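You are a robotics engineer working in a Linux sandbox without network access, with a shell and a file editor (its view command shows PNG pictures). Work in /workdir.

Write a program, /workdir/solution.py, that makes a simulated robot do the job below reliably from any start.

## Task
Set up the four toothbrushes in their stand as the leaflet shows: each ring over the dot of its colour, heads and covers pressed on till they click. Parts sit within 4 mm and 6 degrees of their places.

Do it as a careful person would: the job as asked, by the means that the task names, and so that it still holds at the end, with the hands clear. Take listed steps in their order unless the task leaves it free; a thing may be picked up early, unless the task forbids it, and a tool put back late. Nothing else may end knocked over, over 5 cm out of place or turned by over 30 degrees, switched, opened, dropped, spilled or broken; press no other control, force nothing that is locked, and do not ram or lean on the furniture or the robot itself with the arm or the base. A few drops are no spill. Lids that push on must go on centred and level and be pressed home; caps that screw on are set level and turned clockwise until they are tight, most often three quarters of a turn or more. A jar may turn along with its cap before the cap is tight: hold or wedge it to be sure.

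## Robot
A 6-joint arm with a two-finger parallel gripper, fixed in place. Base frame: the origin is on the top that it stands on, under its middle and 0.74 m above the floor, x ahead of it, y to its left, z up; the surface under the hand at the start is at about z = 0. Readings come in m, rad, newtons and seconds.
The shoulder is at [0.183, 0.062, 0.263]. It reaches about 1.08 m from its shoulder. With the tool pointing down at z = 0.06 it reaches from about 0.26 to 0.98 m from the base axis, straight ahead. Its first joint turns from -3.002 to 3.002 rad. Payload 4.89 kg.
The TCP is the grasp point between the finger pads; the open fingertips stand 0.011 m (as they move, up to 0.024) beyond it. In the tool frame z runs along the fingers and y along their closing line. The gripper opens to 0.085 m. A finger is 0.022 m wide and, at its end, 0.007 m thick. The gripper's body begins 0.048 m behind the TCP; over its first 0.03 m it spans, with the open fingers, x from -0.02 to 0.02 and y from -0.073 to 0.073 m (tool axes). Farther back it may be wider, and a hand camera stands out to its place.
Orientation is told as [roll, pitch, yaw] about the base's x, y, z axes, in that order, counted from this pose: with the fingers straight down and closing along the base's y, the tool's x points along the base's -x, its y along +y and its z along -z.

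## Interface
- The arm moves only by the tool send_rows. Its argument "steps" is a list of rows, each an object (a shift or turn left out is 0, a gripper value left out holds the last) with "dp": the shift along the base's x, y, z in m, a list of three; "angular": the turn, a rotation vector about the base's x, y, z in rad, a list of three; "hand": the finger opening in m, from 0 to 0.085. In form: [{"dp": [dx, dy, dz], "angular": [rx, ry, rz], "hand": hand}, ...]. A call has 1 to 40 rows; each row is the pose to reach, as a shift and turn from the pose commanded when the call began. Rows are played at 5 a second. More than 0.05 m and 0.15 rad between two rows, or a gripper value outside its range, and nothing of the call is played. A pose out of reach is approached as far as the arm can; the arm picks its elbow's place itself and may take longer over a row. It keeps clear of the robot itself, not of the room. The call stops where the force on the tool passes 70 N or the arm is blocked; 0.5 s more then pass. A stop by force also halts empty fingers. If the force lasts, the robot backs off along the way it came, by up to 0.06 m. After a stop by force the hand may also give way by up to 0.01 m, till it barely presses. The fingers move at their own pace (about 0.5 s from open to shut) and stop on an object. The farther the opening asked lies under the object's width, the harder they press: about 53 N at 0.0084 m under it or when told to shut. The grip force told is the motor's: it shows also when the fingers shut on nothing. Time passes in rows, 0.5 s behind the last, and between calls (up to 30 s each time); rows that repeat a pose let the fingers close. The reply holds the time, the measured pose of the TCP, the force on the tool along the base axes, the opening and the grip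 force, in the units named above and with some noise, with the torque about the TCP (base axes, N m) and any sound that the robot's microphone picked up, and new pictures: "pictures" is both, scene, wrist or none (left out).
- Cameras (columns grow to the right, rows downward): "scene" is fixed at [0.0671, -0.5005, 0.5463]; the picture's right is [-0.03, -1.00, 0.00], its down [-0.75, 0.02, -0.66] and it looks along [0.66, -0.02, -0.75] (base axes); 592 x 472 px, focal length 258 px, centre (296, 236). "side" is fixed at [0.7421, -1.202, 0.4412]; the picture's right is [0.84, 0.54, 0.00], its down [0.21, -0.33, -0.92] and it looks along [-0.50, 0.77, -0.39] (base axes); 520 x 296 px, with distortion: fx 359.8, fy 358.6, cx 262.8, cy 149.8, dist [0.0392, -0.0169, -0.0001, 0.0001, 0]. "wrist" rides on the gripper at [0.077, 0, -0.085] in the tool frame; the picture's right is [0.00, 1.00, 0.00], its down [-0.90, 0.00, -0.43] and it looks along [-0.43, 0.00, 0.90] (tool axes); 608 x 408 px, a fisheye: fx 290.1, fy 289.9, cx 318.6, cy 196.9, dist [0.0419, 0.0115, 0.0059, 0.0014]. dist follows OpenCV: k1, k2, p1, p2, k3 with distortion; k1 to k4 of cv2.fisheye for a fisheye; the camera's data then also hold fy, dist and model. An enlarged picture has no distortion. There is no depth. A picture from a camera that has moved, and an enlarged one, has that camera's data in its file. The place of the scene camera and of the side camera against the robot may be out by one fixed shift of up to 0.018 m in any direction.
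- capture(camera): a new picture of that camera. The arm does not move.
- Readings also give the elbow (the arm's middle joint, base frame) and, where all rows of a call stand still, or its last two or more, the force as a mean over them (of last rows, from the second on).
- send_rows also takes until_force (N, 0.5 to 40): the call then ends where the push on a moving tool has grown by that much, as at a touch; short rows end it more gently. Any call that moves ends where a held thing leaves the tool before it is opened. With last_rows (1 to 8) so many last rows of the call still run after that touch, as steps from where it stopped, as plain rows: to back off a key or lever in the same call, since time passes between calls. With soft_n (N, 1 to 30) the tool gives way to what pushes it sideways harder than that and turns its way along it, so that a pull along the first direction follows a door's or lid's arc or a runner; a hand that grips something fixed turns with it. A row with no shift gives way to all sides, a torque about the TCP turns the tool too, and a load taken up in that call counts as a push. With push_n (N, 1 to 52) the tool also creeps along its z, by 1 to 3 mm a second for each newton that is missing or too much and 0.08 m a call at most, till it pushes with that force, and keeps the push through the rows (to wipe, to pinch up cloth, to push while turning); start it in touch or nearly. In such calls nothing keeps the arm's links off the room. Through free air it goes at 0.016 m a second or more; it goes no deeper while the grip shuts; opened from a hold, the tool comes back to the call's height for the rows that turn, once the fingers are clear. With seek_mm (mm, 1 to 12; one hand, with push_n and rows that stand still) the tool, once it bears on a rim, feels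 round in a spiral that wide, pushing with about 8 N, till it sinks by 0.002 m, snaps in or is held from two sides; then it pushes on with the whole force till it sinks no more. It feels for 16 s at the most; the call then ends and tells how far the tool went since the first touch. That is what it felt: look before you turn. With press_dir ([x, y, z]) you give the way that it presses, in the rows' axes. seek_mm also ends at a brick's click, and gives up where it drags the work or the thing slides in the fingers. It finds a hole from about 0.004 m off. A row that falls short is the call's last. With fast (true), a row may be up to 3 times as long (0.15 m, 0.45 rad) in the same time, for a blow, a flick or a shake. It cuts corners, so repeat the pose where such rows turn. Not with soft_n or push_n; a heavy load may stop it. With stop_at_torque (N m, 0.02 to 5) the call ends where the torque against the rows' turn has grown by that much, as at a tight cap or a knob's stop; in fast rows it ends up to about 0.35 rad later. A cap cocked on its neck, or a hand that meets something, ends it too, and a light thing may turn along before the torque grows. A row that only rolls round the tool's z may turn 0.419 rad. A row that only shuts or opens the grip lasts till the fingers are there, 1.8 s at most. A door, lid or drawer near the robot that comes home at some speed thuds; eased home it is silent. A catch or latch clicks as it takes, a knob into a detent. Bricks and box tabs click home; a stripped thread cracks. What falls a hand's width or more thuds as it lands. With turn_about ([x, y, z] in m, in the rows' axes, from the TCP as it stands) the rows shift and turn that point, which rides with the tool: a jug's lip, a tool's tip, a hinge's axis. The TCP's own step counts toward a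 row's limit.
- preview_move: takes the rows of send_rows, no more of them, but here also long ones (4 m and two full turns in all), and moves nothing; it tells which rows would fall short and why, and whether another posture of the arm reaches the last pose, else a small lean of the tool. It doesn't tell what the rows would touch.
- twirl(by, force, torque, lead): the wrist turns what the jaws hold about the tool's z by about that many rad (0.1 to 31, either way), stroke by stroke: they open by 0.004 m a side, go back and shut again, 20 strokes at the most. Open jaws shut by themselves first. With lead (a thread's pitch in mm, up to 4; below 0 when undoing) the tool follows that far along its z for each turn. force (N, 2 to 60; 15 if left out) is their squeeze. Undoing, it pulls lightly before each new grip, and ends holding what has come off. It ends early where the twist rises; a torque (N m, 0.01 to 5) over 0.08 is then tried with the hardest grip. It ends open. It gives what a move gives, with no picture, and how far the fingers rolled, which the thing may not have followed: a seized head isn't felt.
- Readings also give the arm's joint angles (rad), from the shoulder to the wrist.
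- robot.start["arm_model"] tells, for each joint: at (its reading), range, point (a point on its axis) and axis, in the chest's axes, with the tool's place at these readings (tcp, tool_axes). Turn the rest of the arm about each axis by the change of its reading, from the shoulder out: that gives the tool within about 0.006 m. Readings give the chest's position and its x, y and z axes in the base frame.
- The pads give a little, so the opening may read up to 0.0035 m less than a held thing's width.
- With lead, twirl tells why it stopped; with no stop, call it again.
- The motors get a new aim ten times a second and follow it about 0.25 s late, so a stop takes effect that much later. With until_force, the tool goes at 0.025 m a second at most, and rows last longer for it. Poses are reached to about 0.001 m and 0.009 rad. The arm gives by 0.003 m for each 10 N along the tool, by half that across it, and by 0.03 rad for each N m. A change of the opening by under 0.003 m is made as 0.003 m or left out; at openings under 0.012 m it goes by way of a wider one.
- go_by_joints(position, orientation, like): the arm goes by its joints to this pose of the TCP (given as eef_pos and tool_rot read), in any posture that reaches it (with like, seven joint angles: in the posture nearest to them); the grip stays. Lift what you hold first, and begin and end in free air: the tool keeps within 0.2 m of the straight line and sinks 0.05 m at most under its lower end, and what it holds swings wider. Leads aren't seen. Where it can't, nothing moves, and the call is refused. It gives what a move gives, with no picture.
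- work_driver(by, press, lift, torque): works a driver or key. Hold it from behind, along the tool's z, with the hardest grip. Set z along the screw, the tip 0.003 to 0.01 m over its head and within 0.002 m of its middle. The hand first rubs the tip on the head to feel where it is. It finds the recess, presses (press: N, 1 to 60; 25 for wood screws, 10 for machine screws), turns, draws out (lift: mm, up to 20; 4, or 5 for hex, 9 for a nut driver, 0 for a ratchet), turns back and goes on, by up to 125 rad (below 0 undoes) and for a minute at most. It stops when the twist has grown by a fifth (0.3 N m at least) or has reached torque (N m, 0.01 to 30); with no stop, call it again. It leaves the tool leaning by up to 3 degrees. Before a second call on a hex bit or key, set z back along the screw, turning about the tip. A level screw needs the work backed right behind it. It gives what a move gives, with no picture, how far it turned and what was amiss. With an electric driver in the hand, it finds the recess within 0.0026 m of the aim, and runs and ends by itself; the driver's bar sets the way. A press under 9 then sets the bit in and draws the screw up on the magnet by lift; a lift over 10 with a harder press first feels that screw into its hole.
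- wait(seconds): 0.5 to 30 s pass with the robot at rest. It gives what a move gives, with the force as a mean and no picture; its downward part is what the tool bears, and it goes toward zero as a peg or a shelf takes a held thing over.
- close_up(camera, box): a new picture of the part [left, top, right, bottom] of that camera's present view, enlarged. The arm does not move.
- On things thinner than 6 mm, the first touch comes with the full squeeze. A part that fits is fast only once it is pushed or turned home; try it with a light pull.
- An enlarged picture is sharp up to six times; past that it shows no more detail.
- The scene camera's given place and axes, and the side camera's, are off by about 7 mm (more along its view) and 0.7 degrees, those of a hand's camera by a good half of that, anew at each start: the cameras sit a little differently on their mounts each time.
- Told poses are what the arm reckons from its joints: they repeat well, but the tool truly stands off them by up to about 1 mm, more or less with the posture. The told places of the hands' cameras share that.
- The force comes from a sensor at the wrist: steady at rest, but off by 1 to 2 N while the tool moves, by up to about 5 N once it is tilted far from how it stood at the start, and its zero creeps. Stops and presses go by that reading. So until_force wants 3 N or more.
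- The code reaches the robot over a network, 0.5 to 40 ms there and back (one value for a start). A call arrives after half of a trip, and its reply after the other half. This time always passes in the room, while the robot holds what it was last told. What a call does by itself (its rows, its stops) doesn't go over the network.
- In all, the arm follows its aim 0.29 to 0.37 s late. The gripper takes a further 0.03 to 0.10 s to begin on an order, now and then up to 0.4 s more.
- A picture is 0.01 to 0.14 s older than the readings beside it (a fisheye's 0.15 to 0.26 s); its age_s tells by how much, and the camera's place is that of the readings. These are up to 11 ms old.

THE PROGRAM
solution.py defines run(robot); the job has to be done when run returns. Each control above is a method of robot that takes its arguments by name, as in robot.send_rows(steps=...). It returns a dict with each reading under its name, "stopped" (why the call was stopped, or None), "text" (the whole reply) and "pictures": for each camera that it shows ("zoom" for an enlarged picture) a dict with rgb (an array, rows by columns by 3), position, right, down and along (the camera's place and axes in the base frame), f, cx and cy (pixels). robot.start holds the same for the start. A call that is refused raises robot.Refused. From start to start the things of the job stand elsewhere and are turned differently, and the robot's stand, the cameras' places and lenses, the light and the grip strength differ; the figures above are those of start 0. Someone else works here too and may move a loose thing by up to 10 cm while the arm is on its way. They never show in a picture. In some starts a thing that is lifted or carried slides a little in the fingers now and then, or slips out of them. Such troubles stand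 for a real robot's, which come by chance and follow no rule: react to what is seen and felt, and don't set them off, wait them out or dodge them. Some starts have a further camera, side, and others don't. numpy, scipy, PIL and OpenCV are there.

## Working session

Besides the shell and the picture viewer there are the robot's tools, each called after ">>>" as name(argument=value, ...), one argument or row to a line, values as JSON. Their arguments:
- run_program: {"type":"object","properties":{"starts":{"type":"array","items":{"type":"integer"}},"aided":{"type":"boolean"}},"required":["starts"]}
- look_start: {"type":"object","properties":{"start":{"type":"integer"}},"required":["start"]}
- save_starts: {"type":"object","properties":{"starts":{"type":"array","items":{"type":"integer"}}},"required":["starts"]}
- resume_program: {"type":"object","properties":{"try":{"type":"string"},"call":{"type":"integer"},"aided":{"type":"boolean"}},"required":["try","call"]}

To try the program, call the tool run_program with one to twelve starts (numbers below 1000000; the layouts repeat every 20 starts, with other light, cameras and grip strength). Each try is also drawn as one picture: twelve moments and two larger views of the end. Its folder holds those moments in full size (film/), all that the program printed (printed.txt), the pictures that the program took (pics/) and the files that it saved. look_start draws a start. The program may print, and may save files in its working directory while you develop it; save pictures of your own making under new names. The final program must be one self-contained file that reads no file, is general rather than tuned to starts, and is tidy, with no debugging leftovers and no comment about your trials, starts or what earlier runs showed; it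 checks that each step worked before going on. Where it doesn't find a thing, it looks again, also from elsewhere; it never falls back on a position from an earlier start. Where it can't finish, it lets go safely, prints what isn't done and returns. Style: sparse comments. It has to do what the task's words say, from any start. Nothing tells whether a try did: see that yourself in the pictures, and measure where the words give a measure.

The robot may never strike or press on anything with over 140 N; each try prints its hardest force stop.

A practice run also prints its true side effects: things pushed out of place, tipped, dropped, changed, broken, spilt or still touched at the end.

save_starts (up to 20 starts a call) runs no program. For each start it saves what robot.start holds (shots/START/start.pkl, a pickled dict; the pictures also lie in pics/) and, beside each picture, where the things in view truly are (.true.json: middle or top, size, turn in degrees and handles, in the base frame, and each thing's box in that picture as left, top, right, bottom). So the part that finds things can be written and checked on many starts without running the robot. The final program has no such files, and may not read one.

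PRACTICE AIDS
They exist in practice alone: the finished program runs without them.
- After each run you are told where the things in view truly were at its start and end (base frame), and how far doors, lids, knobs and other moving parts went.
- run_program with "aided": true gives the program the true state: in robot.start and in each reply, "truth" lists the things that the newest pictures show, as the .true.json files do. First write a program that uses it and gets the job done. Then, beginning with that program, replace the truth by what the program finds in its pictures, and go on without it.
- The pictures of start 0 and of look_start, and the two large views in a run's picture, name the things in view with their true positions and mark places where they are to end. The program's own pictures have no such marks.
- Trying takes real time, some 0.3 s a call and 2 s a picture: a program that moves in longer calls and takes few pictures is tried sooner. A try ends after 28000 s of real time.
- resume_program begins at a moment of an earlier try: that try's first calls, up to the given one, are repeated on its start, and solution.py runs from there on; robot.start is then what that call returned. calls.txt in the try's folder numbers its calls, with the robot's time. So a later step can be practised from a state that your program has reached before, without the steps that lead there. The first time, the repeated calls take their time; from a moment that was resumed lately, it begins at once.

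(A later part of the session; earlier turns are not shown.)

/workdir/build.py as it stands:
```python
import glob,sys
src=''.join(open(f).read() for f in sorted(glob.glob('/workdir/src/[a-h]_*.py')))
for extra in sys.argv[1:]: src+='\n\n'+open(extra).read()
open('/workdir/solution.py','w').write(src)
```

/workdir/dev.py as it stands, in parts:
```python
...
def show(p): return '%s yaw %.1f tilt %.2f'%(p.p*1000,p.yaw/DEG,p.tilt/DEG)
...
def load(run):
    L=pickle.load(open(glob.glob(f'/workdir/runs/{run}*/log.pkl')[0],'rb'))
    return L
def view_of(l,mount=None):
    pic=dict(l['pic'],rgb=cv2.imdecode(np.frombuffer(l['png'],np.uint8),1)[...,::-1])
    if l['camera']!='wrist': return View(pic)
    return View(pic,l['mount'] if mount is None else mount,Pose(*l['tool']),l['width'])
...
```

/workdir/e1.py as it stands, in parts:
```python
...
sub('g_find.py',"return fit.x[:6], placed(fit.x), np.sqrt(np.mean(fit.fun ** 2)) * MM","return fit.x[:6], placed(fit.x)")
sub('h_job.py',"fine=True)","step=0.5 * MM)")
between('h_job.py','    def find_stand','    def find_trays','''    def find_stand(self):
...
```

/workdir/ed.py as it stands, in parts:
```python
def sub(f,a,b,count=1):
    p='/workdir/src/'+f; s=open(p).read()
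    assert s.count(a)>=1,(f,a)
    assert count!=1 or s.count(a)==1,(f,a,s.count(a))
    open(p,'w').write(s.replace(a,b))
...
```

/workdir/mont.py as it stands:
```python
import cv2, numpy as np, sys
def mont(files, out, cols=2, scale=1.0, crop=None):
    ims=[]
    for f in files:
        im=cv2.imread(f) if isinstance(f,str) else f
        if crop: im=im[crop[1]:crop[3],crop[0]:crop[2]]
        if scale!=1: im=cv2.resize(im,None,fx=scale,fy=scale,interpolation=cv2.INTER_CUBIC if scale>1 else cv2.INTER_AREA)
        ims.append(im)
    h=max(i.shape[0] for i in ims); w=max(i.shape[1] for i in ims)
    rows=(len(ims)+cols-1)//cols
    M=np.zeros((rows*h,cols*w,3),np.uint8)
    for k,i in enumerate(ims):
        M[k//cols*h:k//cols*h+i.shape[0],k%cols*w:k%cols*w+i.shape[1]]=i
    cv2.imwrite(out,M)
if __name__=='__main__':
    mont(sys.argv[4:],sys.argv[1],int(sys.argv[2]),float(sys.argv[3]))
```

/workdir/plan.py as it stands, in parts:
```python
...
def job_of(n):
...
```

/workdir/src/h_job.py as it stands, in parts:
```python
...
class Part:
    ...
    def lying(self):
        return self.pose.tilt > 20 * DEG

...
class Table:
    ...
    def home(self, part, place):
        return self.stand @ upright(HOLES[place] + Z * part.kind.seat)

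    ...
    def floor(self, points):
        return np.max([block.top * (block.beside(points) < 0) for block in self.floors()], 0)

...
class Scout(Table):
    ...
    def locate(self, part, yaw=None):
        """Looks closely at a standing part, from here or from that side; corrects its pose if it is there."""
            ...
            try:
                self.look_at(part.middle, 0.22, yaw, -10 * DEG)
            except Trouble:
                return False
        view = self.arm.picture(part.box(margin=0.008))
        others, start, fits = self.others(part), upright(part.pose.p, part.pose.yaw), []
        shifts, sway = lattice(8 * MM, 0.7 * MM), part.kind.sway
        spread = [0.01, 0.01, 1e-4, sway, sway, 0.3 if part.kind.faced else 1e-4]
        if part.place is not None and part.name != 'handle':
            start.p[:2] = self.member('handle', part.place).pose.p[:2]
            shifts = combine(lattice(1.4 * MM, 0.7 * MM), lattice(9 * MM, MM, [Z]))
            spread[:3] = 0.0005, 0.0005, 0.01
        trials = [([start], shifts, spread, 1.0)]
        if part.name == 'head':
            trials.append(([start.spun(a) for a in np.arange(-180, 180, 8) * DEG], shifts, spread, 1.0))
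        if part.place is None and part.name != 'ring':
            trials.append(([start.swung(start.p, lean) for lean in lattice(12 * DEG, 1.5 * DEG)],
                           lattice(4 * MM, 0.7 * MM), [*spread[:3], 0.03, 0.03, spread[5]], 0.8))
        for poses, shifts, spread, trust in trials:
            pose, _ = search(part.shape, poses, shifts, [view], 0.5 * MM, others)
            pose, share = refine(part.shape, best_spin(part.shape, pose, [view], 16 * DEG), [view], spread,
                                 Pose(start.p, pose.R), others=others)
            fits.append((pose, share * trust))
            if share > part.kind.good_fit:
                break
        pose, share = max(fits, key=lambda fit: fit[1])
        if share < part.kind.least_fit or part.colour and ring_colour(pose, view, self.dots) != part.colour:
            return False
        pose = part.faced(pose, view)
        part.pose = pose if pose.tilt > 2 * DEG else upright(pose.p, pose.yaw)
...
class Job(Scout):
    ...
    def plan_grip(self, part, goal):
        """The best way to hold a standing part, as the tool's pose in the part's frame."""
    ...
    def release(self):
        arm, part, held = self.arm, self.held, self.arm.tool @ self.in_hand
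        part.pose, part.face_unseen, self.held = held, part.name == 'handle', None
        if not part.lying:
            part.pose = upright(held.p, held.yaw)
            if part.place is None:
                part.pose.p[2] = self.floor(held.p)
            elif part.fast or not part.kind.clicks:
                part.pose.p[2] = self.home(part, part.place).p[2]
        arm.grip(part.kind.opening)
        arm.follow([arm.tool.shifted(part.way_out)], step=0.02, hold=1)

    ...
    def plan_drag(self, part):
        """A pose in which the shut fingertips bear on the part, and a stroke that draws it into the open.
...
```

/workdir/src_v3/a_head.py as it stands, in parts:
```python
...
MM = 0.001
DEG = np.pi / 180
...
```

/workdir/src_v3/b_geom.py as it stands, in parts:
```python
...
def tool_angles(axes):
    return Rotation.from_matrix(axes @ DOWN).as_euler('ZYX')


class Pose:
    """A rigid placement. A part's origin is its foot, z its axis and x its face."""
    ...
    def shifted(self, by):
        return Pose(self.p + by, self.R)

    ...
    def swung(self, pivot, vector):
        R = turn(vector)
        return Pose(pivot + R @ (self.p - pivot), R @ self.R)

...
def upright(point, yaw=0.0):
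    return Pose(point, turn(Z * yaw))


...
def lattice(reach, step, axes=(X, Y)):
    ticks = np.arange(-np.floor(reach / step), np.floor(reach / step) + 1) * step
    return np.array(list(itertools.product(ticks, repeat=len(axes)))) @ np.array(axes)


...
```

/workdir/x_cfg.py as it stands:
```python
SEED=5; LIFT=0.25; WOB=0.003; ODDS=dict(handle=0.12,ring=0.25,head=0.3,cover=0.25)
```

```bash
cd /workdir && nproc && time python3 plan.py 2>&1 | cut -c1-330
```

```text
2
0 H0:150/0/0 r8,99 H1:-150/0/0 r8,8 H2:150/0/0 r8,8 H3:150/0/3 r27,10 r0:180/0/0 r36,5 r1:135/0/6 r11,5 r2:180/0/0 r11,5 r3:180/0/6 r5,5 h0:-135/0/0 r11,24 h1:-135/0/0 r13,14 h2:-135/0/0 r13,14 h3:-135/0/0 r11,14 c0:-135/0/0 r17,13 c1:-135/0/0 r17,17 c2:165/-12/0 r8,12 c3:165/-12/0 r99,14
1 H0:150/0/0 r8,99 H1:150/0/0 r8,8 H2:150/0/0 r8,8 H3:135/12/-1 r32,20 r0:180/0/0 r14,5 r1:135/12/0 r10,5 r2:180/0/0 r11,5 r3:180/0/0 r18,5 h0:-135/0/0 r11,24 h1:-135/0/0 r13,14 h2:-135/0/0 r13,14 h3:135/0/-3 r11,12 c0:-135/0/0 r17,13 c1:-135/0/0 r17,17 c2:165/-12/0 r8,12 c3:150/-12/0 r99,18
2 H0:150/0/0 r8,34 H1:-150/0/0 r8,8 H2:150/0/0 r8,8 H3:150/12/-1 r32,13 r0:180/0/3 r7,5 r1:150/12/0 r9,5 r2:180/0/0 r11,5 r3:180/0/0 r24,5 h0:-135/0/0 r11,24 h1:-135/0/0 r13,14 h2:-135/0/0 r13,14 h3:-135/0/0 r11,14 c0:-135/0/0 r17,13 c1:-135/0/0 r17,17 c2:-135/0/0 r17,17 c3:180/-12/0 r99,18
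3 H0:150/0/0 r8,99 H1:150/0/0 r8,8 H2:150/0/0 r8,8 H3:-150/0/0 r27,8 r0:180/0/0 r29,5 r1:-135/0/0 r9,5 r2:180/0/0 r11,5 r3:180/0/0 r30,5 h0:-135/0/0 r11,24 h1:-135/0/0 r13,14 h2:-135/0/0 r13,14 h3:-135/0/0 r11,14 c0:-135/0/0 r17,13 c1:-135/0/0 r17,17 c2:-135/0/0 r17,17 c3:180/-12/0 r99,18
4 H0:150/0/0 r8,99 H1:150/0/0 r8,8 H2:135/0/3 r19,19 H3:150/22/-2 r34,16 r0:180/12/0 r10,5 r1:150/22/-3 r8,5 r2:180/0/0 r11,5 r3:180/12/0 r8,5 h0:-135/0/0 r11,24 h1:-135/0/0 r13,14 h2:-135/0/0 r13,14 h3:-135/0/0 r11,14 c0:-135/0/0 r17,13 c1:-135/0/0 r17,17 c2:-135/0/0 r17,17 c3:180/0/0 r99,13
5 H0:150/0/0 r8,99 H1:150/0/0 r8,8 H2:150/0/0 r8,8 H3:150/22/-2 r34,16 r0:165/12/0 r19,5 r1:120/12/0 r12,5 r2:180/0/0 r11,5 r3:180/0/0 r28,5 h0:-135/0/0 r11,24 h1:-135/0/0 r13,14 h2:-135/0/0 r13,14 h3:-135/0/0 r11,14 c0:-135/0/0 r17,13 c1:-135/0/0 r17,17 c2:-135/0/0 r17,17 c3:180/0/0 r99,13
6 H0:150/0/0 r8,99 H1:150/0/0 r8,8 H2:150/0/3 r10,10 H3:150/22/-2 r34,16 r0:180/0/0 r16,5 r1:150/22/-3 r8,5 r2:180/0/0 r11,5 r3:150/0/6 r13,5 h0:-135/0/0 r11,24 h1:-135/0/0 r13,14 h2:-135/0/0 r13,14 h3:-135/0/0 r11,14 c0:-135/0/0 r17,13 c1:-135/0/0 r17,17 c2:-135/0/0 r17,17 c3:180/0/0 r99,13
7 H0:150/0/0 r8,96 H1:-150/0/0 r8,8 H2:135/0/3 r19,19 H3:135/22/-2 r35,18 r0:150/0/3 r18,5 r1:150/22/-3 r8,5 r2:180/0/0 r11,5 r3:180/0/0 r24,5 h0:-135/0/0 r11,24 h1:-135/0/0 r13,14 h2:-135/0/0 r13,14 h3:-135/0/0 r11,14 c0:-135/0/0 r17,13 c1:-135/0/0 r17,17 c2:-135/0/0 r17,17 c3:180/0/0 r99,13
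8 H0:150/0/0 r8,99 H1:150/0/0 r8,8 H2:150/0/0 r8,8 H3:150/12/-1 r32,13 r0:180/0/0 r24,5 r1:150/12/0 r9,5 r2:180/0/0 r11,5 r3:180/0/0 r34,5 h0:-135/0/0 r11,24 h1:-135/0/0 r13,14 h2:-135/0/0 r13,14 h3:-135/0/0 r11,14 c0:-135/0/0 r17,13 c1:-135/0/0 r17,17 c2:-135/0/0 r17,17 c3:180/-12/0 r99,18
9 H0:150/0/0 r8,99 H1:-150/0/0 r8,8 H2:150/0/0 r8,8 H3:150/12/-1 r32,13 r0:180/0/0 r14,5 r1:150/12/0 r9,5 r2:180/0/0 r11,5 r3:180/0/0 r34,5 h0:-135/0/0 r11,24 h1:-135/0/0 r13,14 h2:-135/0/0 r13,14 h3:-135/0/0 r11,14 c0:-135/0/0 r17,13 c1:-135/0/0 r17,17 c2:-135/0/0 r17,17 c3:180/-12/0 r99,18
10 H0:150/0/0 r8,79 H1:150/0/0 r8,8 H2:150/0/0 r8,8 H3:150/12/-1 r32,13 r0:180/0/6 r7,5 r1:150/12/0 r9,5 r2:180/0/0 r11,5 r3:180/0/0 r24,5 h0:-135/0/0 r11,24 h1:-135/0/0 r13,14 h2:-135/0/0 r13,14 h3:-135/0/0 r11,14 c0:-135/0/0 r17,13 c1:-135/0/0 r17,17 c2:-135/0/0 r17,17 c3:180/-12/0 r99,18
11 H0:-150/0/0 r8,46 H1:-150/0/0 r8,8 H2:-150/0/0 r8,8 H3:-150/0/0 r27,8 r0:180/0/6 r6,5 r1:150/12/0 r9,5 r2:180/0/0 r11,5 r3:180/0/6 r8,5 h0:-135/0/0 r11,24 h1:-135/0/0 r13,14 h2:-135/0/0 r13,14 h3:-135/0/0 r11,14 c0:-135/0/0 r17,13 c1:-135/0/0 r17,17 c2:-135/0/0 r17,17 c3:180/-12/0 r99,18
12 H0:150/0/0 r8,99 H1:150/0/0 r8,8 H2:150/0/0 r8,8 H3:150/0/3 r27,10 r0:180/0/-6 r8,5 r1:135/0/6 r11,5 r2:180/0/0 r11,5 r3:180/0/0 r34,5 h0:-135/0/0 r11,24 h1:-135/0/0 r13,14 h2:-135/0/0 r13,14 h3:-135/0/0 r11,14 c0:-135/0/0 r17,13 c1:-135/0/0 r17,17 c2:165/-12/0 r8,16 c3:165/-12/0 r99,14
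13 H0:150/0/0 r8,99 H1:150/0/0 r8,8 H2:150/0/0 r8,8 H3:150/22/-2 r34,16 r0:180/0/0 r24,5 r1:120/12/0 r11,5 r2:180/0/0 r11,5 r3:180/0/0 r31,5 h0:-135/0/0 r11,24 h1:-135/0/0 r13,14 h2:-135/0/0 r13,14 h3:-135/0/0 r11,14 c0:-135/0/0 r17,13 c1:-135/0/0 r17,17 c2:-135/0/0 r17,17 c3:180/-12/0 r99,18
14 H0:150/0/0 r8,99 H1:150/0/0 r8,8 H2:135/0/3 r19,19 H3:150/22/-2 r34,16 r0:180/12/0 r26,5 r1:150/22/-3 r8,5 r2:180/0/0 r11,5 r3:180/0/0 r8,5 h0:-135/0/0 r11,24 h1:-135/0/0 r13,14 h2:-135/0/0 r13,14 h3:-135/0/0 r11,14 c0:-135/0/0 r17,13 c1:-135/0/0 r17,17 c2:-135/0/0 r17,17 c3:180/0/0 r99,13
15 H0:150/0/0 r8,90 H1:150/0/0 r8,8 H2:150/0/0 r8,8 H3:150/0/0 r27,8 r0:180/0/6 r6,5 r1:-135/0/0 r10,5 r2:180/0/0 r10,5 r3:180/0/-6 r7,5 h0:-135/0/0 r11,24 h1:-135/0/0 r13,14 h2:135/0/0 r13,14 h3:150/0/0 r11,6 c0:-135/0/0 r17,13 c1:-135/0/0 r17,17 c2:165/-12/0 r8,12 c3:180/-12/0 r99,15
16 H0:150/0/0 r8,56 H1:150/0/0 r8,8 H2:-150/0/0 r8,8 H3:150/12/-1 r32,13 r0:180/0/-3 r6,5 r1:150/12/0 r9,5 r2:180/0/0 r10,5 r3:180/0/0 r30,5 h0:-135/0/0 r11,24 h1:-135/0/0 r13,14 h2:-135/0/0 r13,14 h3:-135/0/0 r11,14 c0:-135/0/0 r17,13 c1:-135/0/0 r17,17 c2:-135/0/0 r17,17 c3:180/-12/0 r99,18
17 H0:-150/0/0 r8,99 H1:-150/0/0 r8,8 H2:150/0/0 r8,8 H3:150/0/0 r27,8 r0:180/0/0 r19,5 r1:135/0/6 r11,5 r2:180/0/0 r10,5 r3:180/0/3 r6,5 h0:-135/0/0 r11,24 h1:-135/0/0 r13,14 h2:-135/0/0 r13,14 h3:-135/0/0 r11,14 c0:-135/0/0 r17,13 c1:-135/0/0 r17,17 c2:-135/0/0 r17,17 c3:180/-12/0 r99,18
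18 H0:150/0/0 r8,44 H1:150/0/0 r8,8 H2:150/0/0 r8,8 H3:150/0/0 r27,8 r0:-150/0/0 r10,5 r1:-135/0/0 r9,5 r2:180/0/0 r11,5 r3:180/0/0 r40,5 h0:-135/0/0 r11,24 h1:-135/0/0 r13,14 h2:-135/0/0 r13,14 h3:-135/0/0 r11,14 c0:-135/0/0 r17,13 c1:-135/0/0 r17,17 c2:165/-12/0 r8,16 c3:180/-12/0 r99,18
19 H0:150/0/0 r8,99 H1:150/0/0 r8,8 H2:150/0/0 r8,8 H3:150/12/-1 r32,13 r0:180/0/0 r14,5 r1:150/12/0 r9,5 r2:180/0/0 r11,5 r3:180/0/0 r11,5 h0:-135/0/0 r11,24 h1:-135/0/0 r13,14 h2:-135/0/0 r13,14 h3:-135/0/0 r11,14 c0:-135/0/0 r17,13 c1:-135/0/0 r17,17 c2:-135/0/0 r17,17 c3:180/0/-3 r99,16
real	2m15.756s
user	2m10.978s
sys	0m4.854s
```

```bash
cd /workdir && cat dev.py ed.py tr.sh ev.sh summ.py; ls runs; ls runs/032*; grep -n "tilt 2[0-9])" runs/032*/*15*/trace.txt | head -20
```

```text
import glob,pickle
from mont import mont
exec(''.join(open(f).read() for f in sorted(glob.glob('/workdir/src/[a-h]_*.py'))))
np.set_printoptions(precision=2,suppress=True,linewidth=200)
def overlay(view,items,crop=None,zoom=1.5,gamma=0.7):
    im=(255*(view.rgb[...,::-1]/255.)**gamma).astype(np.uint8); o=np.zeros(2)
    if crop:
        uv=np.vstack([outline(s,p,view)[1] for s,p in items]); c=(uv.min(0)+uv.max(0))/2; h=(uv.max(0)-uv.min(0)).max()/2+12
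        o=c-h; zoom=crop/(2*h)
        im=cv2.warpAffine(im,np.array([[zoom,0,-o[0]*zoom],[0,zoom,-o[1]*zoom]]),(crop,crop),flags=cv2.INTER_CUBIC)
    else: im=cv2.warpAffine(im,np.array([[zoom,0,0],[0,zoom,0.]]),(int(view.size[0]*zoom),int(view.size[1]*zoom)),flags=cv2.INTER_CUBIC)
    for s,p in items:
        for uv in outline(s,p,view,[i for i in items if i[1] is not p])[1]:
            cv2.circle(im,tuple(np.round((uv-o)*zoom*16).astype(int).tolist()),16,(0,0,255),-1,cv2.LINE_AA,4)
    return im
def show(p): return '%s yaw %.1f tilt %.2f'%(p.p*1000,p.yaw/DEG,p.tilt/DEG)
MOUNT0=np.r_[np.radians([0.02,0.73,0.43]),np.array([-1.9,2.3,-3.27])/1000]
def old(run,i,w=0.085):
    l=pickle.load(open(f'/workdir/runs/{run}/log.pkl','rb'))[i]
    return View(l['pic'],MOUNT0,Pose(l['p'],l['R']),w)
ALL={**SHAPES,'stand':STAND,'tray':TRAY,'stem':STEM}
def load(run):
    L=pickle.load(open(glob.glob(f'/workdir/runs/{run}*/log.pkl')[0],'rb'))
    return L
def view_of(l,mount=None):
    pic=dict(l['pic'],rgb=cv2.imdecode(np.frombuffer(l['png'],np.uint8),1)[...,::-1])
    if l['camera']!='wrist': return View(pic)
    return View(pic,l['mount'] if mount is None else mount,Pose(*l['tool']),l['width'])
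def sheet(run,ids,cols=3,size=608,marks=True,out='/workdir/v/a.png',crop=False):
    L=load(run); ims=[]
    for i in ids:
        v=view_of(L[i]); items=[(ALL[n],Pose(p,R)) for n,p,R,q in L[i]['fits']] if marks else []
        im=overlay(v,items,size if crop and items else None,zoom=size/608); cv2.putText(im,str(i),(3,20),0,0.7,(0,255,0),2); ims.append(im)
    mont(ims,out,cols)
def sub(f,a,b,count=1):
    p='/workdir/src/'+f; s=open(p).read()
    assert s.count(a)>=1,(f,a)
    assert count!=1 or s.count(a)==1,(f,a,s.count(a))
    open(p,'w').write(s.replace(a,b))
def between(f,a,b,new):
    p='/workdir/src/'+f; s=open(p).read()
    i=s.index(a); j=s.index(b,i+1) if b else len(s)
    open(p,'w').write(s[:i]+new+s[j:])
#!/bin/sh
# tr.sh RUN START from to
awk -v a=$3 -v b=$4 '$1+0>=a && $1+0<=b' /workdir/runs/$1_start$2/trace.txt | sed -e 's/  */ /g' -e 's/stopped in row \([0-9]*\): the force.*/STOP \1/' | grep -v -e '^ *[0-9]* picture' | cut -c1-${5:-130}
#!/bin/sh
./tr.sh $1 $2 $3 $4 ${5:-140} | grep -v "> locate\|= True\|fit_slab\|fit tray\|fit stand\|> confirm\|> see_held\|> see_target\|> best_turn\|> plan_" | sed -e 's/toothbrush //' | uniq
import sys,re,glob
for d in sorted(glob.glob('/workdir/runs/%s_start*'%sys.argv[1]),key=lambda d:int(d.split('start')[-1])):
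    L=open(d+'/trace.txt').read().split('\n'); print('==',d.split('/')[-1]); cur=''; out=[]; last=''; stack=[]; per={}
    for l in L:
        t=l[4:].strip() if len(l)>4 else ''; n=l[:4].strip()
        if t.startswith('> install'): cur=t[10:]
        if t.startswith('LET GO'): out.append('%s [%s] %s'%(n,cur,t))
        if t.startswith('> '):
            stack=[t.split()[1]]
            if stack[0] in('enter','fit_on','carry','search_for','stand_up','park','twist','review','drag'): per.setdefault(cur,{}).setdefault(stack[0],0); per[cur][stack[0]]+=1
        if t.startswith('!') and t!=last: out.append('%s [%s] %s'%(n,cur,t[2:70]))
        if t.startswith('NEW') and len(sys.argv)>2: out.append('%s [%s] %s'%(n,cur,t))
        if 'Traceback' in l or 'Error' in l: out.append(l[:150])
        m=re.match(r'= (0\.\d+)$',t)
        if m and stack==['see_held'] and float(m[1])>0.003: out.append('%s [%s] slid %s'%(n,cur,m[1]))
        if t=='= None' and stack==['see_held']: out.append('%s [%s] unseen'%(n,cur))
        last=t
    for k,v in per.items():
        odd={a:b for a,b in v.items() if b>1 or a not in('enter','fit_on','carry','twist')}
        if odd: out.append('   %s: %s'%(k,' '.join('%s×%d'%i for i in odd.items())))
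    print('\n'.join(out[:40]+out[40:][-6:]))
002_start0
003_start0
004_start0
005_start0
006_start0
007_start0
008_start0
008_start1
008_start2
008_start3
008_start4
008_start5
009_start0
010_start0
011_start0
012_start0
013_start0
014_start0
015_start0
016_start0
017_start0
018_start0
019_start0
019_start1
020_start1
020_start2
020_start3
020_start6
021_start0
021_start1
021_start2
021_start3
021_start4
021_start5
021_start6
021_start7
022_start10
022_start11
022_start12
022_start13
022_start14
022_start6
022_start8
022_start9
023_start15
023_start16
023_start17
023_start18
023_start19
024_start0
025_start15
026_start20
026_start21
026_start22
026_start23
026_start24
026_start25
026_start26
026_start27
027_start23
027_start24
027_start28
027_start29
027_start30
027_start31
028_start32
028_start33
029_start0
029_start11
029_start2
029_start4
029_start7
030_start34
030_start35
030_start36
030_start37
030_start38
030_start39
031_start11
031_start16
031_start18
031_start2
031_start4
031_start7
032_start1
032_start11
032_start13
032_start15
032_start3
032_start8
runs/032_start1:
calls.txt
film
film.png
log.pkl
pics
printed.txt
solution.py
trace.txt

runs/032_start11:
calls.txt
film
film.png
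log.pkl
pics
printed.txt
solution.py
trace.txt

runs/032_start13:
calls.txt
film
film.png
log.pkl
pics
printed.txt
solution.py
trace.txt

runs/032_start15:
calls.txt
film
film.png
log.pkl
pics
printed.txt
solution.py
trace.txt

runs/032_start3:
calls.txt
film
film.png
log.pkl
pics
printed.txt
solution.py
trace.txt

runs/032_start8:
calls.txt
film
film.png
log.pkl
pics
printed.txt
solution.py
trace.txtgrep: runs/032*/*15*/trace.txt: No such file or directory
```

```bash
cd /workdir && grep -n "fit ring.*tilt 2[0-9]" runs/032_start15/trace.txt | head -20 | cut -c1-170; grep -n -B3 "fit ring.*(tilt 2[0-9]" runs/032_start15/trace.txt | grep picture | head -30
```

```text
414:132        fit ring [ 353.3 -739.4    4.4] yaw 0.0 tilt 0.0 share 0.52 | err [-0.7  0.6 -3.5] yaw 30.0 (tilt 23)
415:132        fit ring [ 353.3 -739.4    4.4] yaw 0.0 tilt 0.0 share 0.52 | err [-0.7  0.6 -3.5] yaw 30.0 (tilt 23)
445:137        fit ring [ 353.1 -738.8    4.4] yaw 0.0 tilt 0.0 share 0.39 | err [-0.9  1.2 -3.4] yaw 30.0 (tilt 23)
450:139        fit ring [ 353.7 -740.5    4.4] yaw 0.0 tilt 0.0 share 0.25 | err [-0.3 -0.5 -3.5] yaw 30.0 (tilt 23)
484:150        fit ring [ 353.3 -739.2    4.4] yaw 0.0 tilt 0.0 share 0.52 | err [-0.7  0.8 -3.4] yaw 30.0 (tilt 23)
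485:150        fit ring [ 353.3 -739.2    4.4] yaw 0.0 tilt 0.0 share 0.52 | err [-0.7  0.8 -3.4] yaw 30.0 (tilt 23)
412-132       picture 40
444-137        picture 42
449-139        picture 43
482-150       picture 48
```

```bash
cd /workdir && cat > /tmp/e.py <<'EOF'
from ed import *
sub('h_job.py','return self.pose.tilt > 20 * DEG','return self.pose.tilt > 45 * DEG')
sub('h_job.py','''        if part.place is not None and part.name != 'handle':
            start.p[:2] = self.member''','''        if part.place is None:
            start.p[2] = self.floor(start.p)
        elif part.name != 'handle':
            start.p[:2] = self.member''')
sub('h_job.py','''        if part.place is None and part.name != 'ring':
            trials.append(([start.swung(start.p, lean) for lean in lattice(12 * DEG, 1.5 * DEG)],
                           lattice(4 * MM, 0.7 * MM), [*spread[:3], 0.03, 0.03, spread[5]], 0.8))
''','''        if part.place is None:
            leans = lattice(8, 1) * (4 if part.name == 'ring' else 1.5) * DEG
            poses = [start.swung(start.p, lean).shifted(Z * part.shape.radius * np.linalg.norm(lean)) for lean in leans]
            trials.append((poses, lattice(4 * MM, 0.7 * MM), [*spread[:3], 0.03, 0.03, spread[5]], 0.8))
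''')
EOF
./go.sh && cat > lt.py <<'EOF'
from dev import *
from plan import job_of
L=load('032_start15')
j=job_of(15)
for i in (40,42,43,48):
    l=L[i]; v=view_of(l)
    T=[t for t in l['truth'] if 'ring' in t['name'] and t['tilt']>10]
    if not T: continue
    t=T[0]; ring=[p for p in j.parts if p.colour and p.colour in t['name']][0]
    ring.pose=upright([0.3533,-0.7394,0.0044])
    j.arm.picture=lambda pts=None:v
    ok=j.locate(ring)
    print(i,ok,show(ring.pose),(ring.middle-t['centre'])*1000,t['tilt'])
    if ok:
        try: g=j.plan_grip(ring,j.home(ring,0)); print(tool_angles((ring.pose@g).R)/DEG)
        except Exception as e:
            print(repr(e)); print(j.plan_drag(ring))
EOF
python3 lt.py
```

```text
built
40 False [ 353.3 -739.4    4.4] yaw 0.0 tilt 0.00 [-0.7   0.6  -3.45] 23
42 True [ 354.22 -739.09    4.41] yaw 1.0 tilt 22.44 [-1.33  1.22 -3.76] 23
[165.42   0.4   -1.46]
43 True [ 354.33 -740.89    4.41] yaw 1.1 tilt 23.27 [-1.24 -0.43 -3.78] 23
[164.71   1.26   0.4 ]
48 False [ 353.3 -739.4    4.4] yaw 0.0 tilt 0.00 [-0.7   0.6  -3.45] 23
```

```bash
cd /workdir && cat > /tmp/e.py <<'EOF'
from ed import *
sub('h_job.py','Pose(start.p, pose.R), others=others)','Pose([*start.p[:2], pose.p[2]], pose.R), others=others)')
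EOF
./go.sh && python3 lt.py; cat dt2.py; time python3 dt2.py 40 2>&1 | tail -8 | cut -c1-200
```

```text
built
40 False [ 353.3 -739.4    4.4] yaw 0.0 tilt 0.00 [-0.7   0.6  -3.45] 23
42 True [ 356.48 -739.66    8.36] yaw 1.4 tilt 23.95 [0.83 0.7  0.15] 23
[107.58  -0.3  -21.05]
43 True [ 356.13 -739.18    8.52] yaw 0.7 tilt 24.19 [0.47 1.21 0.31] 23
[106.77  -0.1  -21.22]
48 False [ 353.3 -739.4    4.4] yaw 0.0 tilt 0.00 [-0.7   0.6  -3.45] 23
from plan import *
import time,collections
from multiprocessing import Pool
def trial(a):
    lay,seed=a
    j=job_of(lay); tray=j.trays[1]; rng=np.random.default_rng(seed)
    heads=[p for p in j.parts if p.name=='head']; k=rng.integers(4); part=heads[k]
    for h in heads[:k]: j.parts.remove(h)
    def gap(pose):
        axis=np.linspace(pose.p,pose.at(part.shape.length),24)
        return min(w.beside(axis).min() for w in j.walls(part))-part.shape.radius
    while 1:
        yaw=rng.uniform(0,2*np.pi); foot=tray(FRONT_ROW[k]*(1,1,0)+np.r_[rng.uniform(-.02,.02,2),0])
        mid=foot+turn(Z*yaw)[:,0]*0.033
        part.pose=upright(mid*(1,1,0)+Z*TRAY_FLOOR,yaw)@laid(part.shape)
        if gap(part.pose)>0 and j.floor(mid)>0: break
    for it in range(6):
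        try:
            tool,stands=j.plan_rescue(part); return it
        except HemmedIn:
            try: tool,stroke=j.plan_drag(part)
            except Trouble: return 'noway%d'%it
            part.bumps.append(tool)
            ax=part.pose.R[:,2]; move=(stroke@ax*ax+stroke)/2
            for s in range(10):
                new=part.pose.shifted(move/10)
                if gap(new)<-0.0005: break
                part.pose=new
    return 'stuck'
if __name__=='__main__':
    with Pool(2) as p: r=p.map(trial,[(4+i%3*6,i) for i in range(int(sys.argv[1]))],1)
    print(r, collections.Counter(r))
[1, 0, 0, 1, 1, 1, 0, 0, 0, 'stuck', 1, 'stuck', 0, 0, 0, 0, 0, 0, 2, 0, 0, 0, 1, 0, 4, 1, 0, 0, 'stuck', 0, 0, 1, 1, 0, 'stuck', 1, 1, 0, 'stuck', 0] Counter({0: 22, 1: 11, 'stuck': 5, 2: 1, 4: 1})
real	1m45.769s
user	3m14.147s
sys	0m3.595s
```

```bash
cd /workdir && python3 build.py dbg.py x_cfg.py x_drop.py && python3 -c "import solution"
```

```text
(no output)
```

>>> run_program(
  starts=[3,15,1,4],
  aided=true,
)

```text
start 3: the program ran to its end; ended at 758 s after 455 calls; force stops 0; side effects: none; picture: runs/033_start3/film.png
truly, at the start (base frame, m): toothbrush stand middle [0.357, -0.539, 0.018], turned 174.0 degrees; toothbrush handle middle [0.31, -0.85, 0.078], turned 97.0 degrees; blue marker ring middle [0.498, -0.742, 0.004], turned 157.0 degrees; toothbrush handle middle [0.302, -0.79, 0.078], turned 97.0 degrees; pink marker ring middle [0.385, -0.841, 0.008], turned 97.0 degrees; toothbrush handle middle [0.295, -0.731, 0.078], turned 97.0 degrees; green marker ring middle [0.363, -0.662, 0.008], turned 97.0 degrees; toothbrush handle middle [0.288, -0.671, 0.078], turned 97.0 degrees; orange marker ring middle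 [0.461, -0.805, 0.004], turned 15.0 degrees; sonic brush head middle [0.374, -0.3, 0.037], turned 90.0 degrees; travel cover middle [0.297, -0.3, 0.047], turned 90.0 degrees; sonic brush head middle [0.374, -0.24, 0.037], turned 90.0 degrees; travel cover middle [0.297, -0.24, 0.047], turned 90.0 degrees; sonic brush head middle [0.374, -0.18, 0.037], turned 90.0 degrees; travel cover middle [0.297, -0.18, 0.047], turned 90.0 degrees; sonic brush head middle [0.374, -0.12, 0.037], turned 90.0 degrees
truly, at the end (base frame, m): toothbrush stand middle [0.357, -0.539, 0.018], turned 174.0 degrees; toothbrush handle middle [0.268, -0.529, 0.082], turned 174.0 degrees; blue marker ring middle [0.447, -0.548, 0.13], turned -160.0 degrees; toothbrush handle middle [0.328, -0.537, 0.082], turned 176.0 degrees; pink marker ring middle [0.386, -0.544, 0.13], turned -135.0 degrees; toothbrush handle middle [0.387, -0.543, 0.082], turned 175.0 degrees; green marker ring middle [0.328, -0.537, 0.13], turned -117.0 degrees; toothbrush handle middle [0.447, -0.548, 0.082], turned 174.0 degrees; orange marker ring middle [0.268, -0.529, 0.13], turned 128.0 degrees; sonic brush head middle [0.447, -0.548, 0.168], turned 173.0 degrees; travel cover middle [0.447, -0.548, 0.163], turned 163.0 degrees; sonic brush head middle [0.387, -0.543, 0.168], turned 174.0 degrees; travel cover middle [0.387, -0.543, 0.163], turned 164.0 degrees; sonic brush head middle [0.328, -0.536, 0.168], turned 174.0 degrees; travel cover middle [0.328, -0.537, 0.163], turned 132.0 degrees; sonic brush head middle [0.268, -0.528, 0.168], turned 174.0 degrees
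real 897 s, cpu 67 s, pictures 119

start 15: the program ran to its end; ended at 1349 s after 709 calls; force stops 0; side effects: none; picture: runs/033_start15/film.png
truly, at the start (base frame, m): toothbrush stand middle [0.345, -0.506, 0.018], turned -20.0 degrees; toothbrush handle middle [0.227, -0.842, 0.078], turned 77.0 degrees; blue marker ring middle [0.352, -0.743, 0.008], turned 51.0 degrees; toothbrush handle middle [0.241, -0.783, 0.078], turned 77.0 degrees; pink marker ring middle [0.301, -0.858, 0.008], turned 77.0 degrees; toothbrush handle middle [0.254, -0.725, 0.078], turned 77.0 degrees; green marker ring middle [0.341, -0.683, 0.008], turned 77.0 degrees; toothbrush handle middle [0.267, -0.666, 0.078], turned 77.0 degrees; orange marker ring middle [0.359, -0.824, 0.004], turned -17.0 degrees; sonic brush head middle [0.319, -0.305, 0.037], turned 85.0 degrees; travel cover middle [0.242, -0.298, 0.047], turned 85.0 degrees; sonic brush head middle [0.324, -0.245, 0.037], turned 85.0 degrees; travel cover middle [0.247, -0.238, 0.047], turned 85.0 degrees; sonic brush head middle [0.329, -0.185, 0.037], turned 85.0 degrees; travel cover middle [0.253, -0.178, 0.047], turned 85.0 degrees; sonic brush head middle [0.335, -0.125, 0.037], turned 85.0 degrees
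truly, at the end (base frame, m): toothbrush stand middle [0.345, -0.506, 0.018], turned -20.0 degrees; toothbrush handle middle [0.43, -0.536, 0.082], turned -20.0 degrees; blue marker ring middle [0.261, -0.474, 0.13], turned -74.0 degrees; toothbrush handle middle [0.374, -0.516, 0.082], turned -21.0 degrees; pink marker ring middle [0.315, -0.523, 0.04], turned -155.0 degrees; toothbrush handle middle [0.318, -0.495, 0.082], turned -20.0 degrees; green marker ring middle [0.374, -0.516, 0.13], turned -54.0 degrees; toothbrush handle middle [0.261, -0.474, 0.082], turned -20.0 degrees; orange marker ring middle [0.43, -0.536, 0.13], turned -111.0 degrees; sonic brush head middle [0.261, -0.474, 0.168], turned -21.0 degrees; travel cover middle [0.261, -0.474, 0.163], turned -61.0 degrees; sonic brush head middle [0.373, -0.516, 0.168], turned -20.0 degrees; travel cover middle [0.374, -0.516, 0.163], turned -142.0 degrees; sonic brush head middle [0.43, -0.537, 0.168], turned -20.0 degrees; travel cover middle [0.43, -0.536, 0.163], turned -130.0 degrees; sonic brush head middle [0.334, -0.124, 0.037], turned 86.0 degrees
The ring of the pink brush is not done: it was not found.
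The head of the pink brush is not done: it was not put on.
The cover of the pink brush is not done: it was not put on.
real 1361 s, cpu 88 s, pictures 192

start 1: the program ran to its end; ended at 2850 s after 905 calls; force stops 0; side effects: tb handle2 on the floor; picture: runs/033_start1/film.png
truly, at the start (base frame, m): toothbrush stand middle [0.238, -0.542, 0.018], turned 73.0 degrees; toothbrush handle middle [0.197, -0.93, 0.078], turned 90.0 degrees; blue marker ring middle [0.243, -0.785, 0.008], turned -2.0 degrees; toothbrush handle middle [0.197, -0.87, 0.078], turned 90.0 degrees; pink marker ring middle [0.273, -0.93, 0.008], turned 90.0 degrees; toothbrush handle middle [0.197, -0.81, 0.078], turned 90.0 degrees; green marker ring middle [0.273, -0.75, 0.008], turned 90.0 degrees; toothbrush handle middle [0.197, -0.75, 0.078], turned 90.0 degrees; orange marker ring middle [0.339, -0.781, 0.004], turned -108.0 degrees; sonic brush head middle [0.268, -0.352, 0.037], turned 84.0 degrees; travel cover middle [0.191, -0.343, 0.047], turned 84.0 degrees; sonic brush head middle [0.274, -0.292, 0.037], turned 84.0 degrees; travel cover middle [0.198, -0.284, 0.047], turned 84.0 degrees; sonic brush head middle [0.281, -0.232, 0.037], turned 84.0 degrees; travel cover middle [0.204, -0.224, 0.047], turned 84.0 degrees; sonic brush head middle [0.287, -0.173, 0.037], turned 84.0 degrees
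truly, at the end (base frame, m): toothbrush stand middle [0.238, -0.542, 0.018], turned 73.0 degrees; toothbrush handle middle [0.265, -0.456, 0.082], turned 73.0 degrees; blue marker ring middle [0.211, -0.627, 0.13], turned -38.0 degrees; toothbrush handle middle [0.247, -0.514, 0.082], turned 72.0 degrees; pink marker ring middle [0.273, -0.93, 0.008], turned 90.0 degrees; toothbrush handle middle [1.203, -0.709, -0.726], turned 88.0 degrees; green marker ring middle [0.247, -0.513, 0.13], turned 43.0 degrees; toothbrush handle middle [0.211, -0.627, 0.082], turned 70.0 degrees; orange marker ring middle [0.264, -0.456, 0.13], turned -135.0 degrees; sonic brush head middle [0.212, -0.627, 0.168], turned 72.0 degrees; travel cover middle [0.211, -0.627, 0.163], turned 18.0 degrees; sonic brush head middle [0.248, -0.514, 0.168], turned 72.0 degrees; travel cover middle [0.247, -0.514, 0.163], turned -8.0 degrees; sonic brush head middle [0.265, -0.456, 0.168], turned 72.0 degrees; travel cover middle [0.265, -0.456, 0.163], turned 123.0 degrees; sonic brush head middle [0.287, -0.173, 0.037], turned 84.0 degrees
The handle of the pink brush is not done: it was not found.
The ring of the pink brush is not done: it was not put on.
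The head of the pink brush is not done: it was not put on.
The cover of the pink brush is not done: it was not put on.
real 3956 s, cpu 1515 s, pictures 251

start 4: the program ran to its end; ended at 2313 s after 823 calls; force stops 0; side effects: none; picture: runs/033_start4/film.png
truly, at the start (base frame, m): toothbrush stand middle [0.396, -0.557, 0.018], turned 133.0 degrees; toothbrush handle middle [0.297, -0.93, 0.078], turned 90.0 degrees; blue marker ring middle [0.387, -0.869, 0.008], turned 63.0 degrees; toothbrush handle middle [0.297, -0.87, 0.078], turned 90.0 degrees; pink marker ring middle [0.373, -0.93, 0.008], turned 90.0 degrees; toothbrush handle middle [0.297, -0.81, 0.078], turned 90.0 degrees; green marker ring middle [0.373, -0.75, 0.008], turned 90.0 degrees; toothbrush handle middle [0.297, -0.75, 0.078], turned 90.0 degrees; orange marker ring middle [0.432, -0.857, 0.004], turned 3.0 degrees; sonic brush head middle [0.374, -0.35, 0.037], turned 90.0 degrees; travel cover middle [0.297, -0.35, 0.047], turned 90.0 degrees; sonic brush head middle [0.374, -0.29, 0.037], turned 90.0 degrees; travel cover middle [0.297, -0.29, 0.047], turned 90.0 degrees; sonic brush head middle [0.374, -0.23, 0.037], turned 90.0 degrees; travel cover middle [0.297, -0.23, 0.047], turned 90.0 degrees; sonic brush head middle [0.374, -0.17, 0.037], turned 90.0 degrees
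truly, at the end (base frame, m): toothbrush stand middle [0.396, -0.557, 0.018], turned 133.0 degrees; toothbrush handle middle [0.333, -0.49, 0.082], turned 133.0 degrees; blue marker ring middle [0.457, -0.622, 0.13], turned 164.0 degrees; toothbrush handle middle [0.375, -0.536, 0.082], turned 133.0 degrees; pink marker ring middle [0.416, -0.579, 0.13], turned 162.0 degrees; toothbrush handle middle [0.416, -0.579, 0.082], turned 132.0 degrees; green marker ring middle [0.374, -0.535, 0.13], turned 93.0 degrees; toothbrush handle middle [0.458, -0.622, 0.082], turned 133.0 degrees; orange marker ring middle [0.333, -0.491, 0.13], turned 84.0 degrees; sonic brush head middle [0.458, -0.622, 0.168], turned 133.0 degrees; travel cover middle [0.458, -0.622, 0.163], turned 60.0 degrees; sonic brush head middle [0.417, -0.579, 0.168], turned 133.0 degrees; travel cover middle [0.416, -0.579, 0.163], turned 42.0 degrees; sonic brush head middle [0.375, -0.535, 0.168], turned 133.0 degrees; travel cover middle [0.375, -0.536, 0.163], turned 39.0 degrees; sonic brush head middle [0.334, -0.49, 0.168], turned 134.0 degrees
real 3299 s, cpu 1330 s, pictures 234
```

```bash
cd /workdir && python3 build.py; python3 summ.py 033 | cut -c1-150
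```

```text
== 033_start1
44 [handle 1] LET GO handle row 10 [ 228.7 -570.8  247.1]
45 [handle 1] Dropped('test drop')
288 [handle 1] Missing('it was not found')
523 [handle 1] Missing('it was not found')
548 [handle 2] Trouble('the arm could not get there')
605 [handle 3] Trouble('the arm could not get there')
661 [bluering 0] LET GO ring row 3 [ 243.4 -785.1  216.7]
662 [bluering 0] Dropped('test drop')
747 [head 0] slid 0.0037
   handle 1: fit_on×3 review×3 search_for×2
   handle 2: fit_on×2 carry×2 review×1 park×1
   handle 3: fit_on×2 carry×2 review×1 park×1
   bluering 0: fit_on×2 carry×2 review×1
== 033_start3
47 [handle 1] slid 0.0032
126 [greenring 2] Trouble('it is not where it was')
164 [orangering 3] LET GO ring row 2 [ 459.4 -804.9   66.2]
165 [orangering 3] Dropped('test drop')
236 [head 1] slid 0.0039
335 [cover 1] LET GO cover row 13 [ 387.4 -542.1  304.1]
336 [cover 1] Dropped('test drop')
372 [cover 2] LET GO cover row 10 [ 322.1 -468.7  296.9]
373 [cover 2] Dropped('test drop')
   greenring 2: fit_on×2 review×1
   orangering 3: fit_on×2 review×1
   cover 1: fit_on×2 review×1 search_for×1
   cover 2: fit_on×2 carry×2 review×1 search_for×1
== 033_start4
30 [handle 0] Dropped('it slipped out of the fingers')
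119 [bluering 0] LET GO ring row 2 [ 383.7 -867.2   71.2]
120 [bluering 0] Dropped('test drop')
290 [head 3] LET GO head row 5 [ 347.3 -383.5  179.8]
291 [head 3] Dropped('test drop')
345 [cover 0] LET GO cover row 4 [ 352.5 -445.5  260.9]
346 [cover 0] Dropped('test drop')
563 [cover 0] Missing('it was not found')
661 [cover 0] HemmedIn('there is no way to take hold of it')
   handle 0: fit_on×2 review×1 search_for×1
   bluering 0: fit_on×2 review×1
   head 3: fit_on×2 carry×2 review×1 search_for×1
   cover 0: fit_on×4 carry×2 review×3 search_for×3 stand_up×2 drag×1 park×1
== 033_start15
97 [bluering 0] LET GO ring row 2 [ 350.1 -738.6   70.3]
98 [bluering 0] Dropped('test drop')
140 [pinkring 1] LET GO ring row 22 [ 314.9 -513.5  200.6]
141 [pinkring 1] Dropped('test drop')
268 [pinkring 1] Missing('it was not found')
395 [pinkring 1] Missing('it was not found')
483 [head 2] LET GO head row 3 [ 322.7 -242.5   94.7]
484 [head 2] Dropped('test drop')
514 [head 2] slid 0.0031
549 [head 3] LET GO head row 7 [ 354.4 -259.5  260.2]
550 [head 3] Dropped('test drop')
641 [cover 2] LET GO cover row 23 [ 373.6 -515.7  304.9]
642 [cover 2] Dropped('test drop')
   bluering 0: fit_on×2 review×1
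   pinkring 1: fit_on×3 review×3 search_for×2
   head 2: fit_on×2 review×1 search_for×1
   head 3: fit_on×2 carry×2 review×1 search_for×1
   cover 2: fit_on×2 review×1 search_for×1
```

```bash
cd /workdir && ./ev.sh 033 1 540 552 150; echo; ./ev.sh 033 1 598 607 150; echo; ./ev.sh 033 15 140 175 150
```

```text
540 fit handle [ 196.7 -870. 4.4] yaw 0.3 tilt 0.1 share 0.57 | err [-0.2 0.1 -0.1] yaw 0.3 (tilt 0)
540 button 0.7 err 0.7
540 > grasp handle
541 . 1 rows [ 196.9 -870.4 188.8] F [0.1 0.3 0.3] w 37.2 
542 . 16 rows [ 196.9 -870.1 114.7] F [-0.3 -0.1 0.4] w 37.2 
543 . 3 rows [ 196.9 -870.1 114.9] F [-0.2 0. 0.5] w 26.5 
543 > put handle 2
544 . 7 rows [ 196.7 -869.8 189.7] F [ 0. 0. -1.1] w 26.5 
544 > carry handle 2
544 = 0.0000
545 . 16 rows [ 196.5 -868.6 300.5] F [ 0.1 -0.3 -0.6] w 26.5 
546 . 13 rows [ 195.8 -866.9 309.3] F [ 0.5 -0.1 -1.3] w 26.5 
547 . 7 rows [ 195.7 -864.5 319.1] F [ 0.3 -0.2 -1.2] w 26.5 
548 . 13 rows [ 195.5 -863.3 328.9] F [ 0. -0.4 -1.2] w 26.5 
548 ! Trouble('the arm could not get there')
548 > recover handle 2 the arm could not get there
548 > review
549 . 28 rows [ 277.9 -541.6 338.4] F [ 0.3 0.2 -0.7] w 26.5 
550 . 10 rows [ 278.7 -542.5 256.4] F [ 0.4 0.4 -0.4] w 26.5 
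551 = [ 236.2 -541.8 -0.9] yaw -17.0 tilt 0.0
552 . 12 rows [ 275.2 -819.7 337.3] F [ 0.1 0.9 -0.7] w 26.5 

598 . 1 rows [ 194.8 -928.3 191.1] F [ 0.1 -0.6 -0.1] w 37.5 
599 . 16 rows [ 195.6 -929.2 115.8] F [ 0.1 -0.6 0.2] w 37.5 
600 . 3 rows [ 195.5 -929.3 116.3] F [ 0. -0.3 2.8] w 26.7 
600 > put handle 3
601 . 7 rows [ 195.6 -929.6 191.3] F [-0.1 -0.3 -1.8] w 26.7 
601 > carry handle 3
601 = 0.0000
602 . 19 rows [ 195.4 -927.5 252.5] F [ 0. -0.5 -1.1] w 26.7 
603 . 17 rows [ 195.4 -925.6 262.7] F [ 0.1 -0.3 -1.5] w 26.7 
604 . 8 rows [ 194.5 -924.3 274.3] F [ 0.2 -0.8 -1.4] w 26.7 
605 . 17 rows [ 195.6 -921.9 284.8] F [-0.1 -0.6 -1.7] w 26.7 
605 ! Trouble('the arm could not get there')
605 > recover handle 3 the arm could not get there
606 . 2 rows [ 194.6 -920.7 295.6] F [-0.2 -0.6 -1.5] w 26.7 
606 > review
607 . 27 rows [ 194.6 -918.3 305.8] F [-0.3 -0.7 -1.7] w 26.7 

140 . 4 rows [ 302.5 -857.9 69.8] F [-0.1 0.1 -0.2] w 18.5 
140 > carry pinkring 1
140 = -1.5708
140 LET GO ring row 22 [ 314.9 -513.5 200.6]
141 NEW pink marker ring [ 314. -523. 40.] -155.0 0
141 . 25 rows [ 315.8 -495. 200.7] F [ 0. -0.7 0.1] w 24.5 thud 
141 ! Dropped('test drop')
141 > recover pinkring 1 test drop
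142 . 3 rows [ 315.8 -494.9 200.7] F [ 0. -1. 0.3] w 28.3 
143 . 2 rows [ 316. -494.9 241.9] F [-0.1 -0.3 -0.5] w 28.3 
143 > review
144 . 9 rows [ 386.6 -505.9 254.2] F [ 0.4 -0.3 0.1] w 85.2 
145 = [ 345.3 -505.4 -0.1] yaw -110.5 tilt 0.0
146 . 10 rows [ 326.1 -763. 230.4] F [ 1.2 -0.1 0.6] w 85.2 
147 = [ 285. -761.2 -0. ] yaw -13.0 tilt 0.0
148 . 19 rows [ 329.6 -210.6 230. ] F [ 0.9 -0.4 0.3] w 85.2 
149 = [ 288.7 -210.2 -0. ] yaw -5.0 tilt 0.0
149 > find_rings
150 . 16 rows [ 384.3 -706.1 232. ] F [1. 0.1 0.1] w 85.2 
151 . 3 rows [ 384.3 -705.7 219.3] F [ 0.8 -0.3 0.6] w 85.2 
153 . 12 rows [ 379.4 -825.4 231.5] F [ 0.8 0.6 -0.2] w 85.2 
154 . 3 rows [ 378.6 -825.3 219.3] F [0.8 0. 0.3] w 85.2 
155 > candidates greenring ['', ''] [ 343. -775.6 -0. ]
155 fit ring [ 342.4 -682.3 4.4] yaw -0.0 tilt 0.0 share 0.84 | err [0.4 0.7 0.5] yaw 13.0 (tilt 0)
155 = ['[ 342.4 -682.3 4.4] yaw -0.0 tilt 0.0', '[ 342.4 -682.3 4.4] yaw -0.0 tilt 0.0']
155 > candidates orangering ['', ''] [ 343. -775.6 -0. ]
155 fit ring [ 359.4 -824. -0. ] yaw -0.0 tilt 0.0 share 0.83 | err [ 0.4 -0. 0.1] yaw 107.0 (tilt 0)
155 = ['[ 359.4 -824. -0. ] yaw -0.0 tilt 0.0', '[ 359.4 -824. -0. ] yaw -0.0 tilt 0.0']
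155 > check_handle 1 1.2135
156 . 15 rows [ 315.4 -503.7 231.8] F [ 0.1 -0.9 0.6] w 85.2 
157 . 4 rows [ 315.3 -503.6 207.9] F [ 0.2 -0.6 0.5] w 85.2 
158 fit handle [ 317.8 -494.8 7.9] yaw -110.4 tilt 0.0 share 0.68 | err [-0.2 0.1 -0.6] yaw -0.4 (tilt 0)
158 button -110.9 err -0.9
158 > fit_on pinkring 1
158 > tamp pinkring 1
158 = -3.1416
159 . 5 rows [ 317.3 -494.5 245.1] F [ 0.2 -0.5 0. ] w 14.4 
160 . 6 rows [ 318.4 -494.8 198.3] F [ 0. -0.3 0.6] w 14.4 
161 . 20 rows [ 318. -495. 159.1] F [-0.2 -0.2 0.8] w 14.4 
161 > search_for pinkring 1
162 . 3 rows [ 317.6 -494.9 241.7] F [ 0.7 -0.4 -0.6] w 14.4 
162 > examine pinkring 1
163 . 10 rows [ 308.7 -500. 257.1] F [-0.1 0.1 -0.1] w 85.2 
164 fit ring [ 317.6 -494.5 118.9] yaw -110.5 tilt 0.0 share 0.31 | err [ 56.6 -20.5 -7. ] yaw 52.5 (tilt 0)
164 = False
165 . 8 rows [ 357.8 -565.3 232.3] F [0.8 0.3 0.3] w 85.2 
166 . 3 rows [ 357.7 -565.3 218.3] F [ 0.7 -0.2 0.6] w 85.2 
168 . 7 rows [ 358. -426. 232.4] F [ 1. -0.4 0.8] w 85.2 
169 . 3 rows [ 358. -425.6 218.7] F [1.2 0.4 0.8] w 85.2 
170 > candidates pinkring ['', ''] [ 316.4 -495. 0. ] False
170 fit ring [ 315.1 -522.3 36. ] yaw -0.0 tilt 0.0 share 0.25 | err [1.1 0.7 0.2] yaw -115.0 (tilt 0)
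170 = ['[ 315.1 -522.3 36. ] yaw -0.0 tilt 0.0']
170 > examine pinkring
171 . 12 rows [ 310.4 -530.3 177.8] F [ 0.5 -0.1 0.5] w 85.2 
172 . 3 rows [ 310.6 -530.1 166.4] F [ 0.5 -0.4 0.6] w 85.2 
173 fit ring [ 314.7 -522.6 36. ] yaw 0.0 tilt 0.0 share 0.83 | err [0.7 0.4 0.2] yaw -115.0 (tilt 0)
174 . 22 rows [ 302.6 -493.2 211.4] F [0.1 0.2 0. ] w 85.2 
175 fit ring [ 314.6 -522.6 36. ] yaw 0.0 tilt 0.0 share 0.76 | err [0.6 0.4 0.2] yaw -115.0 (tilt 0)
175 = False
```

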